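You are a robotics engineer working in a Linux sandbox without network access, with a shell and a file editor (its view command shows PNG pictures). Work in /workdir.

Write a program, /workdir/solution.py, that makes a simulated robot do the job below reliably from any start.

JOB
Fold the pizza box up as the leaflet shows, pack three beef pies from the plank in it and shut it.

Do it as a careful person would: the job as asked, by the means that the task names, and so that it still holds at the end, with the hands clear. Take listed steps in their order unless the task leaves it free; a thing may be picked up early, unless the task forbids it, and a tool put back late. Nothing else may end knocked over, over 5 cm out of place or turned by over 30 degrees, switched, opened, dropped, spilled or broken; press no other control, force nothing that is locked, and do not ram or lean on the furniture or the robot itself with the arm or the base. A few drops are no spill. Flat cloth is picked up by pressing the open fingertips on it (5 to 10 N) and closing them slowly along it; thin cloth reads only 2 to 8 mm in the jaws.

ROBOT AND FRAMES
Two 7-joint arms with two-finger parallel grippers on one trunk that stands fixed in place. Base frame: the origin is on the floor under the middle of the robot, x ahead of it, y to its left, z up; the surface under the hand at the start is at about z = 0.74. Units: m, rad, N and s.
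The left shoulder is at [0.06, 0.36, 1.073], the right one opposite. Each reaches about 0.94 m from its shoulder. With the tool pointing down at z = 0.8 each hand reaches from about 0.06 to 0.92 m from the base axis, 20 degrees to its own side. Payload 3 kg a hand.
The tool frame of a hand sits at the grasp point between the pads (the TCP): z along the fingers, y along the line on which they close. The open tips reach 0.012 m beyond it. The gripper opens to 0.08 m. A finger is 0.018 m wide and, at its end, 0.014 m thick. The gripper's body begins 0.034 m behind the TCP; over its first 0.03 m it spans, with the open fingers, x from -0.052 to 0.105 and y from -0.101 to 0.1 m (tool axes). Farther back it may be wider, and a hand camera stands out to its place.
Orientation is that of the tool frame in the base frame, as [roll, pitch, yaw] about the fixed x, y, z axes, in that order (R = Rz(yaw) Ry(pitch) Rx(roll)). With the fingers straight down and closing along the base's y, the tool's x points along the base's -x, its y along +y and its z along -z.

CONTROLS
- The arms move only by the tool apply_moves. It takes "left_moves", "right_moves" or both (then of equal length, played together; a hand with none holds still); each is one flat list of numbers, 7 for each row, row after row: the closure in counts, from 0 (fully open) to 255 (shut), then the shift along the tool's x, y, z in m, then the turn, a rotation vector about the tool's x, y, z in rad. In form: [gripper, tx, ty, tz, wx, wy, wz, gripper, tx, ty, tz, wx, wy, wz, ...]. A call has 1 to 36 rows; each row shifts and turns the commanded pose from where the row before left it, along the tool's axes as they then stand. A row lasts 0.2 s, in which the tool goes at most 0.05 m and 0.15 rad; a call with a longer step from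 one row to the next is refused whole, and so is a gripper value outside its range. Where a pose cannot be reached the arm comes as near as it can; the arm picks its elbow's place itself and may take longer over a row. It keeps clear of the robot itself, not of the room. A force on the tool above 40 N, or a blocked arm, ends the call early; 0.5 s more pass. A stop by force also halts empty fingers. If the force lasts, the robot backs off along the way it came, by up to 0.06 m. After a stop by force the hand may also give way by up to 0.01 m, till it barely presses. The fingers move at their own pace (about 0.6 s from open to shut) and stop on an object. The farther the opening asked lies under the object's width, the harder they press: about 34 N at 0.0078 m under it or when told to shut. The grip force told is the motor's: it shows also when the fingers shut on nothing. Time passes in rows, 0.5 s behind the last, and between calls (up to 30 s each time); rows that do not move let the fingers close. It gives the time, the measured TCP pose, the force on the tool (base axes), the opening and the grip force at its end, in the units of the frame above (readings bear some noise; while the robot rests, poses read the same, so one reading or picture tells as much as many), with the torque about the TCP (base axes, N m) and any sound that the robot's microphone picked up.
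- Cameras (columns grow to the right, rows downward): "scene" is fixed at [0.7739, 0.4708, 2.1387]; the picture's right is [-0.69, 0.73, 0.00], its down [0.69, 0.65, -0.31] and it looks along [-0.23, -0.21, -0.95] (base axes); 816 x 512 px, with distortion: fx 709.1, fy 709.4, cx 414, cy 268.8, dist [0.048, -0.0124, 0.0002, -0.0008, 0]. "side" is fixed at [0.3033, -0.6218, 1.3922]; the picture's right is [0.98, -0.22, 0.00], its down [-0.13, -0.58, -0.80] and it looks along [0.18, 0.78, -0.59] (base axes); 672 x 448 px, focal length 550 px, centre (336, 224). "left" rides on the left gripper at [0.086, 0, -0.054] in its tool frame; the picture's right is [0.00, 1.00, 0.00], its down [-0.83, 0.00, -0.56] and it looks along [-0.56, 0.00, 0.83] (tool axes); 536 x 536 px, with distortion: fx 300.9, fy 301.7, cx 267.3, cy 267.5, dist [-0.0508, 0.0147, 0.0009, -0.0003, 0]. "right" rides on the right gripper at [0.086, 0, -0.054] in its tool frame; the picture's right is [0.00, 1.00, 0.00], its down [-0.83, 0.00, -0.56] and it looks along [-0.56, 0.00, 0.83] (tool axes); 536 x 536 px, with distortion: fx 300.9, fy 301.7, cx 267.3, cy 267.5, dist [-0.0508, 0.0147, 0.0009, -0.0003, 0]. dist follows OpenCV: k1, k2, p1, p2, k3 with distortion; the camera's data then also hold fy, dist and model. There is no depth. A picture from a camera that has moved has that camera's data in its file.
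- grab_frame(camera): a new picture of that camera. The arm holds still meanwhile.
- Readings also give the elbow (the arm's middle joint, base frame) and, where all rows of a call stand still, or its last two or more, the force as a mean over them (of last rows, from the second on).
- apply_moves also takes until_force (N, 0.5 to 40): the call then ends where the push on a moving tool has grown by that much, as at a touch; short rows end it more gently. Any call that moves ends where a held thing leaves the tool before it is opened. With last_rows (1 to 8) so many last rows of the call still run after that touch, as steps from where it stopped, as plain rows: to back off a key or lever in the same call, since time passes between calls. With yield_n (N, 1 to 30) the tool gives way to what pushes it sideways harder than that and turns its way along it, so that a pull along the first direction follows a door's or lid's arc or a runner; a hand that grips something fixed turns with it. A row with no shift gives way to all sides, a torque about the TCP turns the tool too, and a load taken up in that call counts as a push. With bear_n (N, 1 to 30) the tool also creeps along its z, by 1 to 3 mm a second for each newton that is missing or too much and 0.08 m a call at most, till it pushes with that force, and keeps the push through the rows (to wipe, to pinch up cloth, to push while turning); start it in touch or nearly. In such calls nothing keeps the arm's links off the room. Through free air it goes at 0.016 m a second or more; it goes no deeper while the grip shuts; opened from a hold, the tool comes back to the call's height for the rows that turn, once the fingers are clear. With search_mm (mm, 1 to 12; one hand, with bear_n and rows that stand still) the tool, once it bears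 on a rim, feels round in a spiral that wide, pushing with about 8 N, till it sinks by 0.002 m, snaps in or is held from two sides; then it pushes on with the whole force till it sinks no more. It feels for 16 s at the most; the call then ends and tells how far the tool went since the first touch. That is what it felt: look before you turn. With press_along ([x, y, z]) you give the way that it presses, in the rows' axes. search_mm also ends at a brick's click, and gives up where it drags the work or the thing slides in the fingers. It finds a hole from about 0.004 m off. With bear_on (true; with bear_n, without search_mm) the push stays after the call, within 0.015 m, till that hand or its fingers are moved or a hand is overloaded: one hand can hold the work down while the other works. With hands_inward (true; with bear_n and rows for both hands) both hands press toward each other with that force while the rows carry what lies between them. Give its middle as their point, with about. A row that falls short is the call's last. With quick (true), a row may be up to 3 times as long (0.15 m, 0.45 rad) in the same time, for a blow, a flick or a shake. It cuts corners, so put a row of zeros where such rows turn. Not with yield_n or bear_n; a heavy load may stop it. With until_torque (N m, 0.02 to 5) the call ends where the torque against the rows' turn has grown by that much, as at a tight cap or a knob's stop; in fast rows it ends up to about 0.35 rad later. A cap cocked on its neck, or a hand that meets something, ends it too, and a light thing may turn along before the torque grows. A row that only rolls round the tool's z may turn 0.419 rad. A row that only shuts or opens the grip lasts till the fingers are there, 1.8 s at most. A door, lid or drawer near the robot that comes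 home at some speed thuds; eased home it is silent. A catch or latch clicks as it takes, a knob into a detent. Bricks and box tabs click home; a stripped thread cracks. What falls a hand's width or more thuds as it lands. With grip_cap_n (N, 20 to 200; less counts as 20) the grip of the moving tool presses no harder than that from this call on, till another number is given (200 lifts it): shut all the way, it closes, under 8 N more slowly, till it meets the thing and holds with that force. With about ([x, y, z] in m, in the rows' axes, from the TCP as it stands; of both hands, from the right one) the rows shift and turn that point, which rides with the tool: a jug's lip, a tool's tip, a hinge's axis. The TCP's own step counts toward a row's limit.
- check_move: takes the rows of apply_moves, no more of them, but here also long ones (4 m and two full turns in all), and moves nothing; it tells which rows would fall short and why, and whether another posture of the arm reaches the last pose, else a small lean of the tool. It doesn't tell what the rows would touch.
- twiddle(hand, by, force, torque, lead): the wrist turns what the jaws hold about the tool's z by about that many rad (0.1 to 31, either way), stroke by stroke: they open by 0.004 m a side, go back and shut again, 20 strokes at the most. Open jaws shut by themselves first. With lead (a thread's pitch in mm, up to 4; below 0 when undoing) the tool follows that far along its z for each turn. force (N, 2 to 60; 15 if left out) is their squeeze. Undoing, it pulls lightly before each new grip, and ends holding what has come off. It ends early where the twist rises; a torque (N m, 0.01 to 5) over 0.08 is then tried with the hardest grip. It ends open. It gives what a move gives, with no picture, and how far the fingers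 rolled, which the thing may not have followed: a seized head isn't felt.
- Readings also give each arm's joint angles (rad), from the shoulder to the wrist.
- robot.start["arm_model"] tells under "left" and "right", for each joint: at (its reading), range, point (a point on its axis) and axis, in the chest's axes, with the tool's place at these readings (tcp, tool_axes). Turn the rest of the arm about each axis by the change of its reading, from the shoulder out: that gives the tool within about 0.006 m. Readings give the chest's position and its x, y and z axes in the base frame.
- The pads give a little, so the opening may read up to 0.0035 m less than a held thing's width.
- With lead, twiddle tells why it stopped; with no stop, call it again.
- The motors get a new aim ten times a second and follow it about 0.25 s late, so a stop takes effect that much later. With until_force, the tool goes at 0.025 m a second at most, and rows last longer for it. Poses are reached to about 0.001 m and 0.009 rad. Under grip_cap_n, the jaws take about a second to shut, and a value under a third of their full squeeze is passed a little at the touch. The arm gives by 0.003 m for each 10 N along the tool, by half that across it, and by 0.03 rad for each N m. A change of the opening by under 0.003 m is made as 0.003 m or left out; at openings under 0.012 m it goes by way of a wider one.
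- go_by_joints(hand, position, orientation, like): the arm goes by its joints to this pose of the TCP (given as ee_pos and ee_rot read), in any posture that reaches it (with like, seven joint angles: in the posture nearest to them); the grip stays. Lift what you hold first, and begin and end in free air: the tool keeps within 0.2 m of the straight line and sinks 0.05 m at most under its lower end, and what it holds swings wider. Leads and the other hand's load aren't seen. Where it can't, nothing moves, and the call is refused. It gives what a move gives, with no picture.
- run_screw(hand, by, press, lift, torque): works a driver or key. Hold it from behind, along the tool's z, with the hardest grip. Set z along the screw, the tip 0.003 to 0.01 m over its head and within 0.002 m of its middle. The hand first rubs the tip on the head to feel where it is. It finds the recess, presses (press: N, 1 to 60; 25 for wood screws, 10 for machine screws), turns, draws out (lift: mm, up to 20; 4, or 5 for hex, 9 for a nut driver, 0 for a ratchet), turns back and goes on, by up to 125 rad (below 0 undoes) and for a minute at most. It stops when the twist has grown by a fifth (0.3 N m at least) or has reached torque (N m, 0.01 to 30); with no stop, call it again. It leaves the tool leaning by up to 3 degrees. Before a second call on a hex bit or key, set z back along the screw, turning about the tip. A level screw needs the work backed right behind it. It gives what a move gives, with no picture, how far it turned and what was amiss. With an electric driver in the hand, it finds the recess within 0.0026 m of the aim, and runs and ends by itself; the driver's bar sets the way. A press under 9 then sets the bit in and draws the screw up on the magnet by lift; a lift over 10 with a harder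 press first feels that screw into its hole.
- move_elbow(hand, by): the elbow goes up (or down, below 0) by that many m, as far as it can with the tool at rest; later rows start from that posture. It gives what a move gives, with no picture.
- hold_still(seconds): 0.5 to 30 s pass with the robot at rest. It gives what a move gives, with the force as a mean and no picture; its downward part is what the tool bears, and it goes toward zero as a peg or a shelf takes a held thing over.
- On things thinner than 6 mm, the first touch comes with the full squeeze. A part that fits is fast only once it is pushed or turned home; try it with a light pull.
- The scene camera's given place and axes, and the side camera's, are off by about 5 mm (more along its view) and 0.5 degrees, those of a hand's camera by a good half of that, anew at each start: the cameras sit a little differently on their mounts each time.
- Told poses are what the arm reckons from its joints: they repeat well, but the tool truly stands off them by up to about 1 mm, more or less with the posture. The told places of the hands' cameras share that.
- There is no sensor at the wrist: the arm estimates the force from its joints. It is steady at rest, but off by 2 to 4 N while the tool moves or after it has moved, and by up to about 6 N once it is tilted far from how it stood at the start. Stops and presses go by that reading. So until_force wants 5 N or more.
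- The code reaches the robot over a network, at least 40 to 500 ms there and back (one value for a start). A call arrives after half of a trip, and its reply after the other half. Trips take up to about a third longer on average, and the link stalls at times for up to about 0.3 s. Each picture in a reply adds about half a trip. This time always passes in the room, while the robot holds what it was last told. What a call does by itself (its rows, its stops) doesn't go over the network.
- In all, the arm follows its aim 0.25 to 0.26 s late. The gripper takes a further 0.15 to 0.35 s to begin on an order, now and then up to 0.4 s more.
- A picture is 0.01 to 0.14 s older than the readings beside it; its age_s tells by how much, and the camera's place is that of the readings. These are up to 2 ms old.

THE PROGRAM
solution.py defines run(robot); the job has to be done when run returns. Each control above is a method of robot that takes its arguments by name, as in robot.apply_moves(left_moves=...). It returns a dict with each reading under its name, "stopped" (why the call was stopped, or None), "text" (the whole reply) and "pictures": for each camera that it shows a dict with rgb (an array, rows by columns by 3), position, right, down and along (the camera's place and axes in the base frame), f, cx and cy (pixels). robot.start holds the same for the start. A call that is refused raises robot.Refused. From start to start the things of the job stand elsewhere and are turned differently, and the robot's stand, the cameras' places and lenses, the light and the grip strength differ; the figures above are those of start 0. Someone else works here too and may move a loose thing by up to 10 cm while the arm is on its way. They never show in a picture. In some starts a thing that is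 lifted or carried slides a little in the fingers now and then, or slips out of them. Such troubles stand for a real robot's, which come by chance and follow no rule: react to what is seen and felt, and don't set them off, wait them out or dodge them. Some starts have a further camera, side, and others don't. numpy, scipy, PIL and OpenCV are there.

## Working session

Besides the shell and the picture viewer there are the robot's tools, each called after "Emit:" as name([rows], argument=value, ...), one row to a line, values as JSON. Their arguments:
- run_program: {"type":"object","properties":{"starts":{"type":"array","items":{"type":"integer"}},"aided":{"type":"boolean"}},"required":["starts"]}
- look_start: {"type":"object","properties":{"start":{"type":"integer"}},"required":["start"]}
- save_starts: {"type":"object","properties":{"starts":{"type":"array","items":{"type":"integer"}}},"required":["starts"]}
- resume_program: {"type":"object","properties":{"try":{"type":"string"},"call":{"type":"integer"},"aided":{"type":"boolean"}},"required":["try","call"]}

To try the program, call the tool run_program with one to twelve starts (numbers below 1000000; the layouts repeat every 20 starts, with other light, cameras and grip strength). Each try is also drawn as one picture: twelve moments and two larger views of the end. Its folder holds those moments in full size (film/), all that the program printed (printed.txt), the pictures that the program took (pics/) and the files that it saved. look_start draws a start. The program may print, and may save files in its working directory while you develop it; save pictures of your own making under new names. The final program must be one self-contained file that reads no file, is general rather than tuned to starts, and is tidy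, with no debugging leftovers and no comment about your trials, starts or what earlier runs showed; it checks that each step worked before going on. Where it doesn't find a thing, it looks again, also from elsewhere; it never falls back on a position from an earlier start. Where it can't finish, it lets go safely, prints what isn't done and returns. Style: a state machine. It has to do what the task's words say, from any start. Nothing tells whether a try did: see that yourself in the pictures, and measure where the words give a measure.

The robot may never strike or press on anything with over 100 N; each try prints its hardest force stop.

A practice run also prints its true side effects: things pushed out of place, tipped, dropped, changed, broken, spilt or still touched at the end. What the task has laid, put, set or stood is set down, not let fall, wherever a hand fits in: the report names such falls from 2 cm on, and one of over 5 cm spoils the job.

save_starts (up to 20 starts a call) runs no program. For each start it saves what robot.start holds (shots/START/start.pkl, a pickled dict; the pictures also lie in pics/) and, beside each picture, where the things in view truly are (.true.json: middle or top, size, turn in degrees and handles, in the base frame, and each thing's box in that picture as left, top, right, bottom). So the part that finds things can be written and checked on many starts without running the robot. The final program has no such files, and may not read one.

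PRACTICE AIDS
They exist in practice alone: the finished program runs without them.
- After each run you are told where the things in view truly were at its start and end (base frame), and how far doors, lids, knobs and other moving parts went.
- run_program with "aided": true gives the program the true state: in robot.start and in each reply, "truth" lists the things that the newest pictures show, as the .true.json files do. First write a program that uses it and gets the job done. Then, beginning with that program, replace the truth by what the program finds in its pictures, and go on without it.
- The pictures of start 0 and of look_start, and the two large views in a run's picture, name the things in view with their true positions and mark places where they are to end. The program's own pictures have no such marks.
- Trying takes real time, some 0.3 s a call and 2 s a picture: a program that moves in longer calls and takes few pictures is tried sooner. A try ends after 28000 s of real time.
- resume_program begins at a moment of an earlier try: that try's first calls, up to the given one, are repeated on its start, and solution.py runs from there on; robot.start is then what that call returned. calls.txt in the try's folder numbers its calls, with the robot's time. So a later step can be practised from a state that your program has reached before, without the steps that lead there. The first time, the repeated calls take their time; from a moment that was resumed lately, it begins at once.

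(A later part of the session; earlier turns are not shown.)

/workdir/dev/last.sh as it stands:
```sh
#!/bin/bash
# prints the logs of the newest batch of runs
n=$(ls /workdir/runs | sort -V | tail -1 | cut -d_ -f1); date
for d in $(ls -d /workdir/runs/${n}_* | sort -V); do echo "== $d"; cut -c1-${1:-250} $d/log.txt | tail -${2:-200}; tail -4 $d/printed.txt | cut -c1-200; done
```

```bash
cd /workdir; dev/last.sh 170 | grep -v "^ *stopped"
```

```text
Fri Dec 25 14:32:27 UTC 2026
== /workdir/runs/094_start27
calib         t=26 box 419 -62 13.2 
find          t=39 box 419 -62 13.2 nFe=4
place         t=52 box 419 -62 13.2 nFe=6
place         t=79 box 436 -19 -0.0 nFe=0
place         t=103 box 435 -34 0.0 
sides         t=153 box 436 -35 0.4 fS=82 fFe=-1 nS=81 nFe=-2
back_ears     t=205 box 437 -35 0.4 fS=75 fBe=90 nS=74 nBe=91
front_ears    t=260 box 437 -35 0.3 fS=78 fFe=97 nS=77 nFe=96
front         t=306 box 437 -35 0.5 front=36 top=4 inner=34
STOP 326 roll_front/roll l[1 102 72] e[0 0 0] F[1 2 5] w23 g0 elb 0 -26 y252 q3 0.0 0.2 top=26 inner=55 front=91 fBe=96 nBe=97 nFe=99 fFe=100 fS=88 nS=89
  TROUBLE stopped in row 24 (left hand): the force on the tool passed its limit at 40 N (t
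roll          t=345 box 437 -62 0.4 front=33 top=132 inner=39 fS=82 nS=81 !TRUE [ 0.6 -0.7 -0. ] front=47 top=12
roll          t=356 box 437 -62 0.4 front=40 top=56 inner=-2 !TRUE [ 0.6 -0.3 -0.1] front=47 top=12 inner=35
  NOTE t=393 heard: click, click
roll          t=408 box 437 -62 0.3 front=90 top=80 inner=99 fS=89 fFe=90 nS=89 nFe=90
wings         t=445 box 441 -61 0.4 fW=53 nW=44
flap          t=496 box 441 -61 0.6 flap=105
lid_off_table t=540 box 442 -61 0.6 back=14 lid=-4 !TRUE [ 0.7 -0.5  0.1] lid=-2
lid_up        t=587 box 442 -61 0.8 back=37 lid=5
pack          t=626 box 442 -61 0.8 flap=106 !TRUE [ 0.6  0.2 -0.1] flap=100
pack          t=666 box 442 -61 0.8 flap=104
pack          t=709 box 442 -61 0.8 
shut          t=742 box 438 -18 -2.7 back=90 lid=71 fW=128 nW=88 !TRUE [ 0.5 -0.3  0.1] fW=87
shut          t=753 box 438 -17 -2.7 fW=89 fBe=85
press         t=778 box 438 -24 -2.6 lid=88 !TRUE [ 0.3  0.3 -0. ] lid=90
While rolling the front wall over: stopped in row 24 (left hand): the force on the tool passed its limit at 40 N (the readings are from after the stop); the commanded pose is now the measured one
The box is folded, packed and shut.
== /workdir/runs/094_start30
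calib         t=23 box 606 195 -9.1 
find          t=36 box 606 195 -9.0 front=-2 top=2
place         t=70 box 606 196 -9.0 
place         t=108 box 495 -20 -0.4 
sides         t=156 box 497 -19 -0.3 fS=82 nS=82
back_ears     t=204 box 497 -20 -0.3 fS=75 fBe=90 nS=74 nBe=94
front_ears    t=254 box 497 -19 -0.3 inner=4 fS=76 fFe=92 nS=76 nFe=93
front         t=296 box 499 -20 -0.2 front=34 top=6 inner=36
roll          t=366 box 498 -16 -0.5 front=49 top=56 inner=51 fS=82 nS=82 !TRUE [-0.3 -0.5 -0.2] top=37 inner=71
roll          t=436 box 498 -12 -0.6 top=52 inner=57 !TRUE [ 0.  -0.6 -0.2] top=36 inner=71
roll          t=504 box 498 -8 -1.1  !TRUE [ 0.  -0.5 -0.3] top=36 inner=72
roll          t=571 box 498 -4 -1.5 top=51 inner=59 !TRUE [-0.2 -0.5 -0.3] top=37 inner=72
roll          t=638 box 498 -0 -1.5 inner=57 !TRUE [-0.2 -0.5 -0.2] top=37 inner=72
Not finished: rolling the front wall over did not succeed, and the steps after it are not done.
== /workdir/runs/094_start31
STOP 22 view/find l[36 111 181] e[0 0 0] F[1 -2 2] w80 g0 r[20 -224 190] e[0 0 0] F[0 2 -1] w80 g0 elb 6 8 y267 q3 -0.1 -0.0 
     left hand out of reach, approached as far as the arm can: row 22 (row 22: the arm is stretched; short by 0.006 m and 0.122 rad)
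calib         t=22 box 671 63 -37.7 
find          t=33 box 671 63 -37.7 nW=3
place         t=80 box 671 63 -37.7 
place         t=119 box 555 -19 0.4 flap=2 nW=1
sides         t=164 box 557 -21 0.5 top=-1 fS=82 nS=81
back_ears     t=212 box 558 -21 0.5 fS=75 fBe=88 nS=74 nBe=90
front_ears    t=260 box 559 -20 0.4 fS=77 fFe=97 nS=76 nFe=97
front         t=300 box 559 -20 0.6 front=36 top=6 inner=35
  NOTE t=334 heard: click, click
roll          t=348 box 559 -18 0.7 front=90 top=80 inner=99 flap=0 fS=89 fFe=90 nS=89 nW=0 nFe=90
wings         t=381 box 564 -17 0.3 fW=50 nW=44
flap          t=427 box 565 -17 0.2 flap=104
lid_off_table t=465 box 567 -18 0.2 back=13 lid=-3 nW=45
lid_up        t=507 box 567 -17 0.2 back=36 lid=5 nW=43
pack          t=546 box 567 -17 0.2 
pack          t=582 box 567 -17 0.2 
pack          t=619 box 567 -17 0.2 flap=102
STOP 639 shut_lid/shut l[-132 94 72] e[0 0 0] F[1 -1 0] w0 g26 r[118 94 72] e[0 0 0] F[-1 1 -2] w0 g26 elb -45 -14 y222 q3 -0.4 0.2 fW=87 nW=87
     right hand out of reach, approached as far as the arm can: row 5 (row 5: the arm is stretched; short by 0.011 m and 0.0 rad)
  TROUBLE out of reach
shut          t=654 box 562 28 -1.3 back=91 lid=73 fW=81 fBe=84 nW=80 nBe=85 !TRUE [ 0.4 -0.4  0.2] fW=87
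shut          t=663 box 562 28 -1.3 fW=88 nW=87
press         t=685 box 563 22 -1.3 lid=87 !TRUE [0.4 0.3 0.3] lid=90
While shutting the lid: out of reach
The box is folded, packed and shut.
== /workdir/runs/094_start34
calib         t=20 box 496 24 -28.3 
find          t=32 box 496 24 -28.3 
place         t=50 box 496 24 -28.3 
place         t=81 box 435 -18 -0.1 
sides         t=122 box 436 -18 -0.3 fS=81 nS=81
back_ears     t=165 box 437 -18 -0.3 fS=75 fBe=91 nS=74 nBe=91
front_ears    t=212 box 437 -18 -0.3 fFe=96 nS=77 nFe=96
front         t=248 box 438 -18 -0.1 front=35 top=4 inner=36
roll          t=308 box 439 -14 0.0 front=92 top=130 inner=59 fS=90 nS=89 !TRUE [ 0.5  1.3 -0.4] top=73 inner=106
STOP 327 seat_tabs/tabs l[1 93 19] e[0 0 0] F[2 -1 2] w9 g24 elb -9 0 y225 q3 -0.0 0.1 inner=109 top=71
  TROUBLE stopped in row 3 (left hand): the force on the tool passed its limit at 40 N (th
tabs          t=348 box 437 -17 -0.3 front=51 top=49 fS=81 fBe=90 nS=81 !TRUE [ 0.2  0.3 -0.3] top=44 inner=66
  NOTE t=384 heard: click, click
roll          t=397 box 437 -15 -0.4 front=90 top=80 inner=99 fS=89 fFe=90 nS=89 nFe=90
wings         t=430 box 431 -14 -0.7 fW=34 nW=50
flap          t=472 box 434 -14 -0.9 flap=104
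wings         t=495 box 424 -12 -0.7 nW=55
lid_off_table t=528 box 425 -12 -0.8 back=13 lid=-3
lid_up        t=567 box 426 -12 -0.6 back=35 lid=8 !TRUE [ 0.4  0.6 -0.5] flap=100
pack          t=598 box 426 -12 -0.6 flap=104
pack          t=630 box 426 -12 -0.6 flap=102
pack          t=663 box 426 -12 -0.5 flap=104
STOP 678 shut_lid/shut l[-89 90 90] e[0 0 0] F[-4 -1 0] w0 g26 r[104 90 110] e[0 0 0] F[-1 -1 9] w8 g3 elb 14 -62 y286 q3 0.0 0.3 fW=70 top=78 nW=78 flap=111 lid=42
  TROUBLE stopped in row 36 (right hand): the force on the tool passed its limit at 55 N (
shut          t=689 box 426 9 13.3 back=33 lid=13 flap=118 fW=49 nW=62 !TRUE [ 1.2  0.4 -0.4] flap=102
shut          t=696 box 426 9 13.3 flap=106
drag          t=720 box 436 -50 0.3 flap=104
shut          t=747 box 440 -8 3.5 back=91 lid=72 fW=88 nW=88
shut          t=755 box 440 -7 3.6 
press         t=774 box 440 -15 3.8 lid=88 fBe=86
While seating the tabs: stopped in row 3 (left hand): the force on the tool passed its limit at 40 N (the readings are from after the stop); the commanded pose is now the measured one
While shutting the lid: stopped in row 36 (right hand): the force on the tool passed its limit at 55 N (the readings are from after the stop); the commanded pose is now the measured one
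The box is folded, packed and shut.
== /workdir/runs/094_start36
calib         t=20 box 423 31 7.3 
find          t=29 box 424 32 7.3 
place         t=39 box 423 32 7.2 
place         t=60 box 435 -19 0.0 nW=0
sides         t=100 box 437 -19 0.2 fS=82 nS=81
back_ears     t=143 box 437 -19 0.2 fS=75 fBe=88 nS=74 nBe=92
front_ears    t=188 box 438 -19 0.1 fS=78 fFe=96 nS=77 nFe=93
front         t=226 box 439 -19 0.5 front=35 top=6 inner=32
  NOTE t=254 heard: click, click
roll          t=266 box 439 -16 0.7 front=90 top=80 inner=99 fS=89 fFe=90 nS=89 nFe=90
wings         t=295 box 440 -15 0.9 fW=41 nW=42
flap          t=339 box 443 -15 0.8 flap=104
lid_off_table t=373 box 443 -15 0.9 back=13 lid=-3 nW=43
lid_up        t=412 box 445 -15 1.0 back=35 lid=7 flap=106 !TRUE [0.8 0.2 0.1] flap=100
pack          t=443 box 445 -15 1.0 flap=102
pack          t=477 box 445 -15 1.0 
pack          t=511 box 445 -16 1.0 
shut          t=539 box 444 32 1.3 back=91 lid=74 fW=145 fBe=84 nW=87 nBe=85 !TRUE [ 0.5 -0.3  0.2] fW=87
shut          t=547 box 444 33 1.3 fW=88
press         t=566 box 444 31 1.4 lid=88 !TRUE [ 0.7 -0.   0.2] lid=90
The box is folded, packed and shut.
== /workdir/runs/094_start42
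calib         t=21 box 653 174 -6.5 
find          t=32 box 652 174 -6.5 
place         t=67 box 653 174 -6.5 
place         t=100 box 495 -19 -0.1 
sides         t=144 box 498 -18 -0.1 fS=82 nS=80
back_ears     t=192 box 498 -18 0.0 fS=71 fBe=90 nS=73 nBe=91
front_ears    t=239 box 498 -18 -0.0 fS=77 fFe=96 nS=75 nW=0 nFe=96
front         t=277 box 501 -18 0.1 front=34 top=5 inner=34
  NOTE t=308 heard: click, click
roll          t=322 box 501 -17 0.3 front=90 top=80 inner=99 fS=89 fFe=90 nS=89 nFe=90
wings         t=354 box 518 -16 -0.1 fW=69 nW=31
  TROUBLE a flap has not come up
wings         t=375 box 526 -16 -0.3 nW=27
  TROUBLE a flap has not come up
wings         t=397 box 534 -15 -0.3 nW=29
  TROUBLE a flap has not come up
wings         t=417 box 542 -14 -0.6 nW=27
drag          t=437 box 496 -20 0.6 
  TROUBLE a flap has not come up
wings         t=457 box 505 -20 0.4 nW=29
While folding the wings: a flap has not come up
While folding the wings: a flap has not come up
While folding the wings: a flap has not come up
Not finished: folding the wings did not succeed, and the steps after it are not done.
```

```bash
cd /workdir; wc -l src/*.py; cat src/a_head.py src/b_arms.py
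```

```text
   79 src/a_head.py
  179 src/b_arms.py
  135 src/c_model.py
  142 src/d_eyes.py
  449 src/e_fold.py
  326 src/f_job.py
  106 src/x_truth.py
 1416 total
"""Fold a pizza box as its leaflet shows, pack three pies in it and shut it.

Lengths are in mm and angles in degrees. The box frame has its origin on the table under the middle of the
box's floor, u across the box (away from the robot), v toward the front wall and z up.
"""
import re
from functools import partial

import cv2
import numpy as np
from scipy.spatial.transform import Rotation

HANDS = ('left', 'right')
SHOULDER = {'left': (60.0, 360.0), 'right': (60.0, -360.0)}
TABLE_Z = 740.0
UP = np.array([0.0, 0.0, 1.0])
TIP = 12.0              # the fingertips reach this far beyond the TCP
FINGER_HALF = 9.0       # half the width of a finger
FINGER_THICK = 14.0

CARD = 3.0
SIDE_HINGE, SIDE_DEPTH = 91.5, 47.5
EAR_HINGE = 93.2
WALL_HINGE, WALL_HEIGHT = 96.5, 48.3
TOP_WIDTH, INNER_DEPTH = 6.7, 45.0
LID_LENGTH = 183.2
WING_HINGE, WING_DEPTH = 87.1, 38.0
FLAP_DEPTH = 37.5
FLAP_HINGE = WALL_HINGE + WALL_HEIGHT + LID_LENGTH
PIE_RADIUS, PIE_HEIGHT, PLANK = 28.0, 28.0, 12.0
SIDE = {1: 'far', -1: 'near'}
END = {1: 'front', -1: 'back'}


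def vec(*values):
    return np.array(values, float)


def sin(angle):
    return np.sin(np.radians(angle))


def cos(angle):
    return np.cos(np.radians(angle))


def turn(rotation_vector):
    """The matrix of a rotation vector given in degrees."""
    return Rotation.from_rotvec(np.radians(rotation_vector)).as_matrix()


def tool(yaw, lean=(0, 0)):
    """Fingers down. At yaw 0 the camera is on the robot's side; the wrist leans toward (u, v) by `lean`."""
    return turn((-lean[1], lean[0], 0)) @ turn((0, 0, yaw)) @ np.diag([-1.0, 1.0, -1.0])


class Trouble(Exception):
    """A step could not go on as planned."""


class OutOfReach(Trouble):
    """An arm came only near its aim."""


class Frame:
    """A place and heading on the table."""

    def __init__(self, x=0.0, y=0.0, heading=0.0):
        self.origin = vec(x, y, TABLE_Z)
        self.heading = heading
        self.axes = turn((0, 0, heading))

    def to_base(self, points):
        return np.asarray(points, float) @ self.axes.T + self.origin

    def from_base(self, points):
        return (np.asarray(points, float) - self.origin) @ self.axes


class Arms:
    """Moves the hands through waypoints (place, orientation, opening) given in a frame on the table.

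    A waypoint may leave out its last entries or hold None: these stay as they are.
    """

    def __init__(self, robot):
        self.robot = robot
        self.reply = robot.start
        self.frame = Frame()
        self.clicks = 0
        self.aim = {hand: self.measured(hand) for hand in HANDS}
        self.opening = {hand: min(80.0, self.width(hand)) for hand in HANDS}
        self.trail = {hand: [] for hand in HANDS}       # the poses passed since the hand was last in free air

    def measured(self, hand):
        return (1000 * vec(*self.reply[hand + '_ee_pos']),
                Rotation.from_euler('xyz', self.reply[hand + '_ee_rot']).as_matrix())

    def place(self, hand):
        return self.frame.from_base(self.measured(hand)[0])

    def aimed(self, hand):
        place, axes = self.aim[hand]
        return self.frame.from_base(place), self.frame.axes.T @ axes

    def yaw(self, hand):
        axes = self.aimed(hand)[1]
        return np.degrees(np.arctan2(-axes[0, 1], axes[1, 1]))

    def give(self, hand):
        """How far the hand is pushed off its aim."""
        return self.place(hand) - self.aimed(hand)[0]

    def width(self, hand):
        return 1000 * self.reply[hand + '_grip_width']

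    def grip_force(self, hand):
        return self.reply[hand + '_gripper_force']

    def _take(self, reply):
        self.reply = reply
        heard = [line for line in reply['text'].splitlines() if 'heard' in line]
        self.clicks += sum(line.count('click') for line in heard)

    def _filled(self, hand, way):
        (place, axes), opening, full = self.aim[hand], self.opening[hand], []
        for point in [way] if isinstance(way, tuple) else way:
            p, r, w = point + (None,) * (3 - len(point))
            place = place if p is None else self.frame.to_base(p)
            axes = axes if r is None else self.frame.axes @ r
            opening = opening if w is None else w
            full.append((place, axes, opening))
        return full

    def move(self, ways, step=40.0, swing=7.5):
        """Play the hands' ways together, in rows of at most `step` mm and `swing` degrees."""
        ways = {hand: self._filled(hand, way) for hand, way in ways.items()}
        poses = {hand: [self.aim[hand] + (self.opening[hand],)] for hand in ways}
        for index in range(max(map(len, ways.values()))):
            legs = {}
            for hand, way in ways.items():
                (p0, r0, _), (p1, r1, opening) = poses[hand][-1], way[min(index, len(way) - 1)]
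                legs[hand] = p0, r0, p1 - p0, Rotation.from_matrix(r0.T @ r1).as_rotvec(degrees=True), opening
            size = max(max(np.linalg.norm(leg[2]) / step, np.linalg.norm(leg[3]) / swing) for leg in legs.values())
            count = max(1, int(np.ceil(size - 1e-6)))
            for hand, (p0, r0, shift, spin, opening) in legs.items():
                poses[hand] += [(p0 + shift * k / count, r0 @ turn(spin * k / count), opening)
                                for k in range(1, count + 1)]
        for first in range(0, len(next(iter(poses.values()))) - 1, 36):
            self._play({hand: chain[first:first + 37] for hand, chain in poses.items()})

    def _play(self, chains):
        rows = {}
        for hand, chain in chains.items():
            rows[hand + '_moves'] = [
                float(value) for (p0, r0, _), (p1, r1, opening) in zip(chain, chain[1:])
                for value in (round(255 * (1 - opening / 80)), *(r0.T @ (p1 - p0) / 1000),
                              *Rotation.from_matrix(r0.T @ r1).as_rotvec())]
        self._take(self.robot.apply_moves(**rows))
        why = self.reply['stopped'] or ('out of reach' if 'out of reach' in self.reply['text'] else None)
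        for hand, chain in chains.items():
            self.aim[hand] = self.measured(hand) if why else chain[-1][:2]
            reached = np.argmin([np.linalg.norm(pose[0] - self.aim[hand][0]) for pose in chain]) if why else len(chain) - 1
            self.opening[hand] = chain[reached][2]
            self.trail[hand] += chain[:reached]
        if why and 'left the tool' not in why:
            raise Trouble(why) if self.reply['stopped'] else OutOfReach(why)
        if why and len(chain) > 2:      # a light touch sets this stop off too; the eyes tell what is held
            row = min(max(2, int(re.search(r'row (\d+)', why + ' row 2').group(1))), len(chain) - 1)
            self.move({hand: self._waypoints(chain[row:]) for hand, chain in chains.items()})

    def _waypoints(self, poses):
        return [(self.frame.from_base(place), self.frame.axes.T @ axes, opening) for place, axes, opening in poses]

    def fly(self, ways, **pace):
        """Move through free air, and reckon on from where the hands arrive."""
        try:
            self.move(ways, **pace)
        finally:
            for hand in ways:
                self.trail[hand] = []
        for hand in ways:
            place, axes = self.measured(hand)
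            astray = Rotation.from_matrix(axes.T @ self.aim[hand][1]).magnitude() > 0.015
            self.aim[hand] = place, axes if astray else self.aim[hand][1]

    def trust_heights(self):
        for hand, (place, axes) in self.aim.items():
            self.aim[hand] = vec(*place[:2], self.measured(hand)[0][2]), axes

    def back_out(self, distance=15):
        """Retrace the last bit of the hands' ways, to take the load off."""
        ways = {}
        for hand, trail in self.trail.items():
            far = [i for i, pose in enumerate(trail) if np.linalg.norm(pose[0] - self.aim[hand][0]) > distance]
            way = trail[far[-1] if far else 0:][::-1]
            if way:
                ways[hand] = self._waypoints(way)
        if ways:
            self.fly(ways)

    def grip(self, hand, opening):
        self.move({hand: [(None, None, opening)] * 4})

    def wait(self, seconds):
        self._take(self.robot.hold_still(seconds=seconds))

    def elbow_aside(self, hand):
        reach = self.measured(hand)[0][:2] - SHOULDER[hand]
        elbow = 1000 * vec(*self.reply[hand + '_elbow'][:2]) - SHOULDER[hand]
        return abs(reach[0] * elbow[1] - reach[1] * elbow[0]) / np.linalg.norm(reach)

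    def lift_elbows(self, limit=40):
        """Bring back elbows that have swung aside, where they could meet the room."""
        for hand in HANDS:
            if self.elbow_aside(hand) > limit:
                self._take(self.robot.move_elbow(hand=hand, by=0.3))
                self.aim[hand] = self.measured(hand)

    def untwist(self, hand):
        """High in free air, take out of the arm the twist that builds up as it moves and would swing the elbow."""
        if abs(self.reply[hand + '_joint angles'][2]) < 0.3 or self.place(hand)[2] < 180:
            return
        place = self.measured(hand)[0]
        mirror, reach = (-1 if hand == 'left' else 1), place[:2] - SHOULDER[hand]
        bearing, yaw = np.arctan2(reach[1], reach[0]), np.radians(self.yaw(hand) + self.frame.heading)
        try:
            self._take(self.robot.go_by_joints(
                hand=hand, position=list(place / 1000), orientation=self.reply[hand + '_ee_rot'],
                like=[mirror * bearing, 0, 0, 2.3, 0, 0.9, mirror * (bearing - yaw)]))
        except self.robot.Refused:
            return
        self.aim[hand] = self.measured(hand)

    def press(self, hand, u, v, axes, opening, depth, hover=110):
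        """Set the fingertips on flat card and aim `depth` below it."""
        corners = [(x, y, TIP) for x in (-FINGER_HALF, FINGER_HALF)
                   for y in (-opening / 2 - FINGER_THICK, opening / 2 + FINGER_THICK)]
        touch = CARD - min((axes @ corner)[2] for corner in corners)
        self.fly({hand: [(vec(u, v, hover), axes, opening), (vec(u, v, touch + 8),), (vec(u, v, touch + 3),)]})
        self.move({hand: (vec(u, v, touch - depth),)}, step=2.5)
        if abs(self.give(hand)[2] - depth) > 3.5:
            raise Trouble('the fingertips did not come down on flat card')

    def feel_table(self, poses):
        """Touch the table at waypoints that are reckoned to lie on it; tells how much higher each hand finds it."""
        self.fly({hand: [(place + height * UP, *rest) for height in (70, 8, 3, 3)] for hand, (place, *rest) in poses.items()})
        self.move({hand: [(pose[0] - 2.5 * UP,)] * 2 for hand, pose in poses.items()}, step=1)
        level = {hand: self.give(hand)[2] - 2.5 for hand in poses}
        if max(level.values()) > 1.8:
            raise Trouble('a finger did not come down on the bare table')
        return {hand: height if height > -1.6 else 0.0 for hand, height in level.items()}     # else beyond its edge

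    def rise(self, hand, height=110):
        place, _ = self.aimed(hand)
        self.fly({hand: [(place + 6 * UP,), (place + 14 * UP,), (vec(*place[:2], max(height, place[2] + 14)),)]})
```

```bash
cd /workdir; cat src/e_fold.py
```

```text
class Crease:
    """A crease that lies on the table, with a flap of the given depth beyond it."""

    def __init__(self, hinge, outward, depth):
        self.hinge, self.outward, self.depth = vec(*hinge, 0), vec(*outward, 0), depth

    def tool(self, yaw, lean_out=0):
        return tool(yaw, lean_out * self.outward[:2])

    def finger(self, out, height, axes):
        """The waypoint that puts the fingers' lower edge, on the side that faces the crease, at this spot."""
        edge = vec(-FINGER_HALF * np.sign((axes.T @ self.outward)[0]), 0, TIP)
        return self.hinge + out * self.outward + height * UP - axes @ edge, axes

    def push_spot(self, angle, lead, below_rim=11):
        """Where that edge pushes the flap when it stands at `angle`; `lead` is how far it aims into the card."""
        s, c, half = sin(angle), cos(angle), CARD / 2
        if angle < 90:
            drop = np.interp(angle, (20, 60), (8, below_rim))
            return self.depth * c + half * s - lead, max(2.0, half + self.depth * s - half * c - drop)
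        reach = self.depth - below_rim
        return reach * c + (half - lead) * s, half + reach * s - (half - lead) * c


def lid_point(back, lid, along, off=0.0):
    """The point `along` the lid from its hinge and `off` its middle plane, inward, at these two crease angles."""
    def way(angle):
        return vec(0, -cos(angle), sin(angle))
    return vec(0, -WALL_HINGE, CARD / 2) + WALL_HEIGHT * way(back) + along * way(back + lid) + off * way(back + lid + 90)


def inner_wall_point(front, top, inner, along):
    """(v, z) of a point on the inner wall's outer face."""
    def way(angle):
        return vec(cos(angle), sin(angle))
    heading = front + top + inner
    return (vec(WALL_HINGE, CARD / 2) + WALL_HEIGHT * way(front) + TOP_WIDTH * way(front + top)
            + along * way(heading) + CARD / 2 * way(heading - 90))


class Folder:
    """The hand movements that fold the card. Creases spring back by about half, so most are bent too far."""

    SKIM = 0.8      # height of a fingertip that is to catch the edge of flat card

    def __init__(self, arms):
        self.arms = arms

    def slide(self, goal):
        """Cage two opposite corners of the flat card between the fingertips and slide it to `goal`."""
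        arms, here = self.arms, self.arms.frame
        side, yaw = (1, 53) if here.heading > -12 else (-1, 127)
        corner = Crease((-70.5 * side, -FLAP_HINGE - FLAP_DEPTH), (-0.6 * side, -0.8), 0)

        def cage(clear, height, frame=here):
            poses = {'left': (vec(side * (97.5 + 0.7 * clear), 166.5 + 0.7 * clear, TIP + height), tool(0), 0),
                     'right': corner.finger(clear - 13, height, corner.tool(yaw, -14)) + (36,)}
            return {hand: (here.from_base(frame.to_base(place)), here.axes.T @ frame.axes @ axes, opening)
                    for hand, (place, axes, opening) in poses.items()}

        def through(*poses):
            return {hand: [pose[hand] for pose in poses] for hand in HANDS}

        arms.fly(through(cage(10, 100), cage(10, 9), cage(10, 4), cage(10, 4)))
        arms.move(through(cage(10, 0.5), cage(10, 0.5)), step=1)
        if max(arms.give(hand)[2] for hand in HANDS) > 1.8:
            raise Trouble('a finger came down on the card')
        arms.move(through(cage(10, 1.6), cage(4, 1.6), cage(0, 1.6)))
        travel = max(np.linalg.norm(cage(0, 0, goal)[hand][0] - cage(0, 0)[hand][0]) for hand in HANDS)
        try:
            for share in np.r_[np.arange(12, travel, 36) / travel, 1]:
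                arms.trust_heights()
                frame = Frame(*(here.origin + share * (goal.origin - here.origin))[:2],
                              here.heading + share * (goal.heading - here.heading))
                arms.move(cage(0, 1.6, frame), step=6)
        finally:
            free = {hand: arms.aimed(hand)[0] + cage(10, 0.5, frame)[hand][0] - cage(0, 0, frame)[hand][0] for hand in HANDS}
            arms.fly({hand: [(place,), (place,), (place + 8 * UP,), (place + 50 * UP,)] for hand, place in free.items()})
        arms.frame = goal

    def buckle(self, creases, squeeze, top):
        """Squeeze the flat card between both hands and lift its edges, so that both flaps start to fold."""
        arms = self.arms
        depth = next(iter(creases.values())).depth

        def finger(hand, out, height):      # leaning in puts the working edge lowest; later it would only crowd the wrists
            return creases[hand].finger(out, height, creases[hand].tool(0, np.interp(height, (6, 20), (-3, 0))))

        def through(spots):
            return {hand: [finger(hand, out, height + level[hand]) for out, height in spots(hand)] for hand in creases}

        def up_when_pushed(hand):
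            return creases[hand].outward[0]

        level = arms.feel_table({hand: finger(hand, depth + 5, 0) + (40,) for hand in creases})
        arms.move(through(lambda hand: [(depth + 5, self.SKIM + 0.4)] * 2 + [
            (depth - inward, self.SKIM + rise - up_when_pushed(hand) * offset)
            for inward, rise, offset in ((-1, 0, 0), (1, 0, 0), (3, 0.2, 0.5), (4, 1.5, 1), (5, 3, 1))]))
        give = {hand: arms.give(hand) for hand in creases}
        out = {hand: give[hand] @ crease.outward for hand, crease in creases.items()}
        mean_out = np.mean(list(out.values()))
        if not 2.5 < mean_out < 9.5:
            raise Trouble('the fingers did not meet both edges of the card')

        def arc(hand):
            for angle, share in ((5, .75), (7, .9), (10, 1), (10, 1), (13, 1), (13, 1), (17, 1), (21, .95),
                                 (21, .95), (26, .85), (33, .75), (top, .65)):
                scale = share * squeeze / mean_out
                radius = depth - 5 + out[hand] * (1 - scale)
                yield radius * cos(angle), self.SKIM + radius * sin(angle) - scale * give[hand][2]
            yield from ((depth * cos(top), depth * sin(top)), (depth * cos(25) + 3, depth * sin(25)), (depth + 8, 12))

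        arms.move(through(arc))

    def lift_edge(self, hand, crease, yaw, top, bite=6.0):
        """Start a fold with one hand: press the finger against the card's edge and lift it by friction."""
        arms, depth, axes = self.arms, crease.depth, crease.tool(yaw, -4)

        def through(spots):
            return {hand: [crease.finger(out, height + level[hand], axes) for out, height in spots]}

        level = arms.feel_table({hand: crease.finger(depth + 5, 0, axes) + (20,)})
        arms.move(through([(depth + 5, self.SKIM + 0.4)] * 2 + [
            (depth - inward, self.SKIM + rise) for inward, rise in ((-1, 0), (1, 0), (3, 0), (bite - 1, .5), (bite, 2.5))]))
        radius = depth - bite
        arms.move(through([(radius * cos(a), self.SKIM + radius * sin(a)) for a in np.linspace(7, top, 9)]
                          + [(depth * cos(top), depth * sin(top)),
                             (depth * cos(top - 15) + 3, depth * sin(top - 15)), (depth + 7, 13)]))

    @staticmethod
    def bend_way(crease, start, top, lead, axes_at, count=None):
        angles = np.linspace(start, top, count or int((top - start) / 8) + 2)
        return [crease.finger(*crease.push_spot(a, np.interp(a, (start, start + 14), (min(1, lead), lead))), axes_at(a))
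                for a in angles]

    @staticmethod
    def release_way(crease, top, axes_at):
        rest = 0.6 * top - 4
        angles = np.arange(top, rest - 25, -15)
        way = [crease.finger(*crease.push_spot(a, -3), axes_at(a)) for a in angles]
        return way + [(way[-1][0] + 6 * crease.outward,)]

    def fold_sides(self, angle):
        """Bend both side walls far over at once; pushing at the same height, the hands back each other."""
        arms, top, sign = self.arms, 136, {'left': 1, 'right': -1}
        creases = {hand: Crease((s * SIDE_HINGE, 0), (s, 0), SIDE_DEPTH) for hand, s in sign.items()}
        stands = {hand: min(75, angle[SIDE[s] + ' side']) for hand, s in sign.items()}
        self.line_up(sign, 0)
        if min(stands.values()) < 10:
            self.buckle(creases, 11.7, 40)
            stands = {hand: max(a, 14) for hand, a in stands.items()}

        def axes_at(hand, a):
            return creases[hand].tool(0, np.interp(a, (80, 125), (0, 25 if hand == 'left' else 16)))

        arms.fly({hand: crease.finger(SIDE_DEPTH + 7, crease.push_spot(stands[hand], 0)[1], tool(0)) + (40,)
                  for hand, crease in creases.items()})
        self.bend_pair(creases, stands, top, 3, axes_at)
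        arms.wait(7)
        arms.fly({hand: self.release_way(crease, top, partial(axes_at, hand)) for hand, crease in creases.items()})
        self.fall_out()

    def bend_pair(self, creases, stands, top, lead, axes_at):
        """Bend two facing flaps to `top` at one pace, and make sure on the way that each finger has its flap."""
        arms, midway = self.arms, np.clip(max(stands.values()) + 10, 55, top - 3)
        arms.move({hand: self.bend_way(crease, stands[hand], midway, lead, partial(axes_at, hand), 7)
                   for hand, crease in creases.items()})
        if sum(arms.give(hand) @ crease.outward for hand, crease in creases.items()) < 1.5:
            raise Trouble('a flap has not come up')
        arms.move({hand: [crease.finger(*crease.push_spot(a, lead), axes_at(hand, a))
                          for a in np.linspace(midway, top, int((top - midway) / 6) + 2)[1:]]
                   for hand, crease in creases.items()})

    def line_up(self, sign, v, height=120):
        """Bring one hand behind the other, each over its side of the card."""
        self.arms.fly({hand: [(vec(side * out, v + shift * (1 if hand == 'left' else -1), z), tool(0))
                              for out, shift, z in ((90, 130, height + 40), (140, 70, height + 20), (150, 20, height))]
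                       for hand, side in sign.items()})

    def in_line(self):
        left, right = (self.arms.aimed(hand)[0] for hand in HANDS)
        return abs(left[1] - right[1]) < 160 < abs(left[0] - right[0])

    def fall_out(self, height=110):
        """Draw the hands back from the card, lift them and bring them side by side again."""
        places = {hand: self.arms.aimed(hand)[0] for hand in HANDS}
        ways = {}
        for hand, (u, v, z) in places.items():
            u = 152 * np.sign(2 * u - sum(place[0] for place in places.values()))
            aside, top = (1 if hand == 'left' else -1), max(height, z + 15)
            ways[hand] = [(vec(u, v, z + 15), tool(0)), (vec(u, v, top),), (vec(u * 0.92, v + 70 * aside, top + 20),),
                          (vec(u * 0.5, min(v + 130 * aside, 150), top + 30),)]
        self.arms.fly(ways)
        self.arms.lift_elbows()

    def fold_ears(self, end, sides):
        """Sweep the ears at one end inward, far over, while the other hand holds the card down at the other end.

        The finger rises with the ear, which hangs on a leaning wall; held low, the ear would snag on the floor.
        """
        arms, top = self.arms, 160
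        hand, holder = ('left', 'right') if end > 0 else ('right', 'left')
        arms.fly({hand: (vec(0, end * 190, 140), tool(0), 0), holder: (vec(0, -end * 175, 140), tool(end * 90), 80)})
        arms.press(holder, 0, -end * 175, tool(end * 90), 80, 9)
        for side in sides:
            axes = tool(0, (6 * side, 0))
            hinge = vec(side * 93, end * EAR_HINGE, 16) - axes @ (0, 0, TIP)

            def spot(angle, clear=0):
                along = vec(-side * sin(angle), end * cos(angle), 0)
                normal = vec(side * cos(angle), end * sin(angle), 0)
                radius = np.interp(angle, (0, 20, 45, 70, 90, 115, 150), (56, 58, 54, 48, 46, 46, 44))
                beside = CARD / 2 + 9 * abs(normal[0]) + 16 * abs(normal[1]) + clear
                return hinge + radius * along + beside * normal + 8 * sin(angle) * UP

            arms.fly({hand: [(vec(*spot(0, 16)[:2], 90), axes), (spot(0, 16),)]})
            arms.move({hand: [(spot(a),) for a in np.linspace(0, top, 16)]})
            arms.wait(4)
            arms.fly({hand: [(spot(a),) for a in np.linspace(top, 70, 6)] + [(vec(*spot(70)[:2], 90),)]})
        arms.fly({hand: (vec(0, end * 190, 120), tool(0))})
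        arms.rise(holder)

    def raise_front(self, angle):
        """Curl the front panels up, from their free edge inward."""
        arms = self.arms
        arms.fly({'left': (vec(0, 210, 140), tool(-90), 20), 'right': (vec(0, -90, 140), tool(0), 20)})
        arms.press('right', 0, -72, tool(0, (8, 0)), 20, 9)
        wall = Crease((0, WALL_HINGE), (0, 1), 86)
        inner = Crease((0, WALL_HINGE + WALL_HEIGHT + TOP_WIDTH), (0, 1), INNER_DEPTH)
        axes, start = wall.tool(-90, -4), angle['front'] + angle['top'] + angle['inner']
        if start < 9:
            self.lift_edge('left', Crease((0, 147), (0, 1), 49), -90, 50, bite=5.5)

        def spot(angle):
            return wall.finger(wall.depth * cos(angle), CARD / 2 + wall.depth * sin(angle) - 13, axes)

        arms.fly({'left': [wall.finger(106, 15, axes), wall.finger(102.5, 2.5, axes)]})
        arms.move({'left': self.bend_way(inner, np.clip(start, 12, 30), 55, 3, lambda a: axes)
                   + [spot(a) for a in np.arange(34, 101, 6)]})
        arms.wait(3)
        arms.fly({'left': [spot(a) for a in np.arange(90, 40, -12)] + [(vec(0, 190, 120),)]})
        arms.rise('right')

    def roll_front(self, angle):
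        """Roll the inner wall over the front ears, and end with the fingers astride the double wall.

        A fingertip runs over the narrow top strip, for both its creases have to bend alike. The right hand
        bears on the back ears meanwhile: that holds the box and sets the side walls upright.
        """
        arms = self.arms

        def on_ears(height, opening):
            return vec(0, -EAR_HINGE, height + TIP), tool(90), opening

        def leading(v, height):
            return vec(0, v + FINGER_THICK + 11.5, height + TIP), tool(0), 23

        def trailing(v, height, lean, opening):
            axes = tool(0, (0, lean))
            return vec(0, v, height) - axes @ (0, opening / 2, TIP), axes, opening

        arms.fly({'left': (vec(0, 215, 140), tool(0), 23), 'right': on_ears(125, 80)})
        arms.fly({'right': [on_ears(100, 80), on_ears(54, 80)]})
        arms.move({'right': [on_ears(*spot) for spot in ((47, 80), (44, 74), (41, 68), (38, 62), (34, 62), (31, 62))
                             for _ in range(3)]})
        if arms.give('right')[2] < 4:
            raise Trouble('the holding hand did not come down on the back ears')
        now = vec(angle['front'], angle['top'], angle['inner'])
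        if now[1] + now[2] < 72:
            way = [inner_wall_point(*(now + k * vec(90 - now[0], 12, 12)), 12) for k in np.linspace(0, 1, 6)]
            arms.fly({'left': [leading(way[0][0] + 30, 110), leading(way[0][0] + 22, way[0][1] - 3)]})
            way += [(80, 59), (76, 55.5), (72, 50), (72, 50), (65, 50), (65, 50), (70, 50), (70, 50)]
            arms.move({'left': [leading(*spot) for spot in way]}, step=6)
            arms.move({'left': [leading(*spot) for spot in ((70, 42), (68, 36), (66, 30), (62, 20), (61, 9))]}, step=3)
        else:       # rolled before and sprung back: the outer finger sets the wall upright, the inner one presses it in
            clear = WALL_HINGE + WALL_HEIGHT * cos(now[0]) + 12
            arms.fly({'left': [trailing(clear, 100, 27, 64), trailing(clear, 33, 27, 64)]})
            arms.move({'left': [trailing(*spot) for spot in (
                (98, 37, 27, 64), (98, 37, 27, 52), (98, 37, 27, 42), (98, 37, 27, 34), (98, 37, 27, 32), (98, 35, 18, 30),
                (98, 32, 9, 28), (98, 28, 0, 26), (98, 20, 0, 24), (98, 9, 0, 23))]}, step=4, swing=3)
        arms.rise('right')

    def straddle_front(self):
        self.arms.fly({'left': [(vec(0, EAR_HINGE, 120), tool(0), 60), (vec(0, EAR_HINGE - 5, 30),)]})

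    def seat_tabs(self, count):
        """Pinch the double wall lightly and press it down with the palm until so many tabs have clicked home."""
        arms, goal = self.arms, self.arms.clicks + count

        def astride(height, opening, lean=0):
            axes = tool(0, (0, lean))
            return vec(0, EAR_HINGE, height) - axes @ (0, 0, TIP), axes, opening

        for squeeze in (8, 8, 4):
            if arms.clicks < goal:      # the tabs drag on the floor; rocking the hand lifts the inner wall past it
                arms.move({'left': [astride(13, 22, -5)] * 2 + [astride(13, squeeze, -5)] * 5
                           + [astride(13, squeeze, lean) for lean in (-2, 1, 4, 4, 2, 0, 0)]})
            for height in (3, -1, -4):
                if arms.clicks < goal and arms.width('left') < 13:
                    arms.move({'left': [astride(height, squeeze)] * 3}, step=5)
        arms.move({'left': [astride(14, opening) for opening in (14, 14, 30, 30, 70, 70, 70)]})
        arms.fly({'left': (vec(0, EAR_HINGE, 120),)})

    def drag_tray(self, goal):
        """Take the tray by its double wall and slide it to `goal`."""
        arms = self.arms
        arms.fly({'left': [(vec(0, EAR_HINGE, 120), tool(0), 34), (vec(0, EAR_HINGE, 70),)]})
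        arms.move({'left': (vec(0, EAR_HINGE, 36),)}, step=8)
        arms.grip('left', 4)
        if not 6 < arms.width('left') < 13:
            raise Trouble('the front wall is not between the fingers')
        arms.frame = goal
        try:
            arms.move({'left': (vec(0, EAR_HINGE, 36), tool(0))}, step=8, swing=1.5)
        finally:
            arms.grip('left', 34)
        arms.rise('left', 120)

    def fold_wings(self, angle):
        """Fold both wings just upright: their spring against the side walls is what keeps the lid shut."""
        arms, v = self.arms, -245
        sign = {'left': -1, 'right': 1}
        creases = {hand: Crease((s * WING_HINGE, v), (s, 0), WING_DEPTH) for hand, s in sign.items()}
        stands = {hand: angle[SIDE[s] + ' wing'] for hand, s in sign.items()}
        self.line_up(sign, v)
        if min(stands.values()) < 10:
            self.buckle(creases, 13.7, 45)
            stands = {hand: max(a, 15) for hand, a in stands.items()}
        arms.fly({hand: crease.finger(WING_DEPTH + 6, crease.push_spot(stands[hand], 0)[1], tool(0)) + (40,)
                  for hand, crease in creases.items()})
        self.bend_pair(creases, stands, 66, 4, lambda hand, a: tool(0))
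        arms.move({hand: [crease.finger(*spot, tool(0)) for spot in (     # pushing low, neither finger can bend past upright
            (12, 19), (11, 14), (10, 10), (7, 10), (4, 10), (1, 10), (-1.2, 10))] for hand, crease in creases.items()})
        arms.fly({hand: [crease.finger(*spot, tool(0)) for spot in ((3, 10), (12, 10), (24, 10), (WING_DEPTH + 6, 14))]
                  for hand, crease in creases.items()})
        self.fall_out()

    def fold_flap(self, start):
        """Bend the flap right over, so that it rests a little past upright and slips in behind the front wall."""
        arms, top = self.arms, 168
        crease = Crease((0, -FLAP_HINGE), (0, -1), FLAP_DEPTH)
        arms.fly({'left': (vec(0, -120, 150), tool(-90), 80), 'right': (vec(0, -380, 140), tool(90), 20)})
        arms.press('left', 0, -180, tool(-90, (0, 6)), 80, 9)
        if start < 10:
            self.lift_edge('right', crease, 90, 48)
            start = 16
        axes = crease.tool(90, 6)
        out, height = crease.push_spot(start, 1)
        arms.fly({'right': [crease.finger(FLAP_DEPTH + 6, height + 1, axes), crease.finger(out + 3, height, axes)]})
        arms.move({'right': self.bend_way(crease, start, top, 3, lambda a: axes)})
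        arms.wait(6)
        arms.fly({'right': self.release_way(crease, top, lambda a: axes)})
        arms.rise('right', 120)
        arms.rise('left', 140)

    def hold_tray(self):
        """Bear on the tray near its front, with the wrist well clear of where the lid will swing."""
        axes = tool(-90, (0, 11))
        self.arms.fly({'left': [(vec(0, 46, 150), tool(-90), 80), (vec(0, 46, 90), axes)]})
        self.arms.lift_elbows(15)
        self.arms.press('left', 0, 46, axes, 80, 6, hover=80)

    def start_lid(self, flap):
        """Take the lid by its flap and lift it until it no longer falls back flat."""
        arms, top = self.arms, 52

        def pinch(angle, flex=0.0):
            heading = angle + min(flap, 100) - flex
            return lid_point(angle, 0, LID_LENGTH) + 24 * vec(0, -cos(heading), sin(heading)), tool(0, (0, heading - 90))

        arms.fly({'right': (vec(0, -322, 120), tool(0), 36)})
        self.hold_tray()
        arms.fly({'right': [(pinch(0)[0] + (0, 5, 45), pinch(0)[1]), pinch(0)]})
        arms.grip('right', 0)
        if not 1 < arms.width('right') < 6:
            raise Trouble('the flap is not between the fingers')
        arms.move({'right': [pinch(a, min(a / 2, 8)) for a in np.linspace(3, top, 13)]})
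        arms.wait(3)
        arms.move({'right': [pinch(a, 8 * (a - 24) / (top - 24)) for a in np.linspace(top, 24, 6)]})
        arms.grip('right', 36)
        place, axes = arms.aimed('right')
        arms.fly({'right': [(place - 45 * axes[:, 2],), (vec(0, -320, 190), tool(0))]})
        arms.rise('left', 140)

    def raise_lid(self, start):
        """Push the lid up from behind until the back wall stands."""
        arms, lean, top = self.arms, 20, 92
        axes = tool(90, (0, -lean))

        def behind(angle, clear=0.0):
            inset = np.interp(angle, (10, 45), (11, 22))
            on_face = angle < 90 - lean
            bend = np.interp(angle, (20, 40), (0, 8)) + max(0, angle - 90)
            touch = lid_point(min(angle, 90), bend, LID_LENGTH - (0 if on_face else inset), -CARD / 2)
            return touch - (0, clear, 0) - axes @ (-FINGER_HALF, 0, TIP - (inset if on_face else 0)), axes, 0

        first = behind(start - 1, 14)[0]
        arms.fly({'right': (vec(0, first[1] - 30, first[2] + 110), axes, 0)})
        self.hold_tray()
        arms.fly({'right': [(first + (0, -20, 0),), (first,)]})
        arms.move({'right': [behind(a) for a in np.linspace(start, top, 20)]})
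        arms.wait(6)
        arms.fly({'right': [behind(a, 4) for a in np.linspace(top, 40, 7)]})
        arms.fly({'right': [(arms.aimed('right')[0] + (0, -50, 20),), (vec(0, -340, 270), tool(30))]})
        arms.rise('left', 140)

    def shut_lid(self, angle):
        """Hold both wings in with one corner of a fingertip each, and swing the lid down between the side walls.

        The tray is drawn forward all the way: its drag on the table is what sets the back wall upright.
        """
        arms, along, off, end = self.arms, 150, 24, 166
        sign = {'left': -1, 'right': 1}
        back, start = angle['back'], angle['back'] + angle['lid']
        wings = {hand: min(85, angle[SIDE[s] + ' wing']) for hand, s in sign.items()}
        held = {hand: 83 - 0.4 * min(25, wing - min(wings.values())) for hand, wing in wings.items()}
        first = min(start, 80)      # lower down, a wing may lie outside its wall

        def beside(hand, out, slope, wing=90, above=0.0):
            side, axes = sign[hand], tool(15 * sign[hand], (14 * sign[hand], 0))
            corner = axes @ (side * FINGER_HALF, FINGER_THICK, TIP)
            wall = np.interp(slope, (40, 80, 100, 115, 125), (34, 66, 78, 86, 90))
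            wall = back if slope == start else max(wall, min(back, slope))
            drag = np.interp(slope, (max(60, first), 130, end), (0, 42, 50)) * (slope != start)
            point = lid_point(wall, slope - wall, along, off - WING_DEPTH * (1 - sin(wing)))
            return point + (side * out, drag, above) - corner, axes, 0

        def rim(wing):
            return WING_HINGE + CARD / 2 + WING_DEPTH * cos(wing)

        self.line_up(sign, beside('left', 0, start)[0][1], 240)
        arms.fly({hand: [beside(hand, 138, start, above=60), beside(hand, rim(wing) + 8, start, wing)]
                  for hand, wing in wings.items()})
        arms.move({hand: [beside(hand, rim(w) - 3 - 3 * k / 8, start, w) for k, w in enumerate(np.linspace(wing, 90, 9))]
                   + [beside(hand, held[hand], start)] for hand, wing in wings.items()})
        if sum(arms.give(hand)[0] * side for hand, side in sign.items()) < 1.5:
            raise Trouble('the fingers do not hold both wings')
        arms.move({hand: [beside(hand, held[hand], s) for s in np.linspace(first, end, 37)[1:]] for hand in HANDS}, step=20)
        arms.move({hand: [beside(hand, out, end) for out in (86, 90, 96, 104, 115)] for hand in HANDS})
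        self.fall_out(130)

    def press_lid(self):
        arms = self.arms
        arms.fly({'left': [(vec(0, 60, 170), tool(0), 40), (vec(0, 60, 115),)]})
        arms.move({'left': (vec(0, 60, 59.5),)}, step=4)
        arms.wait(4)
        arms.rise('left', 150)
```

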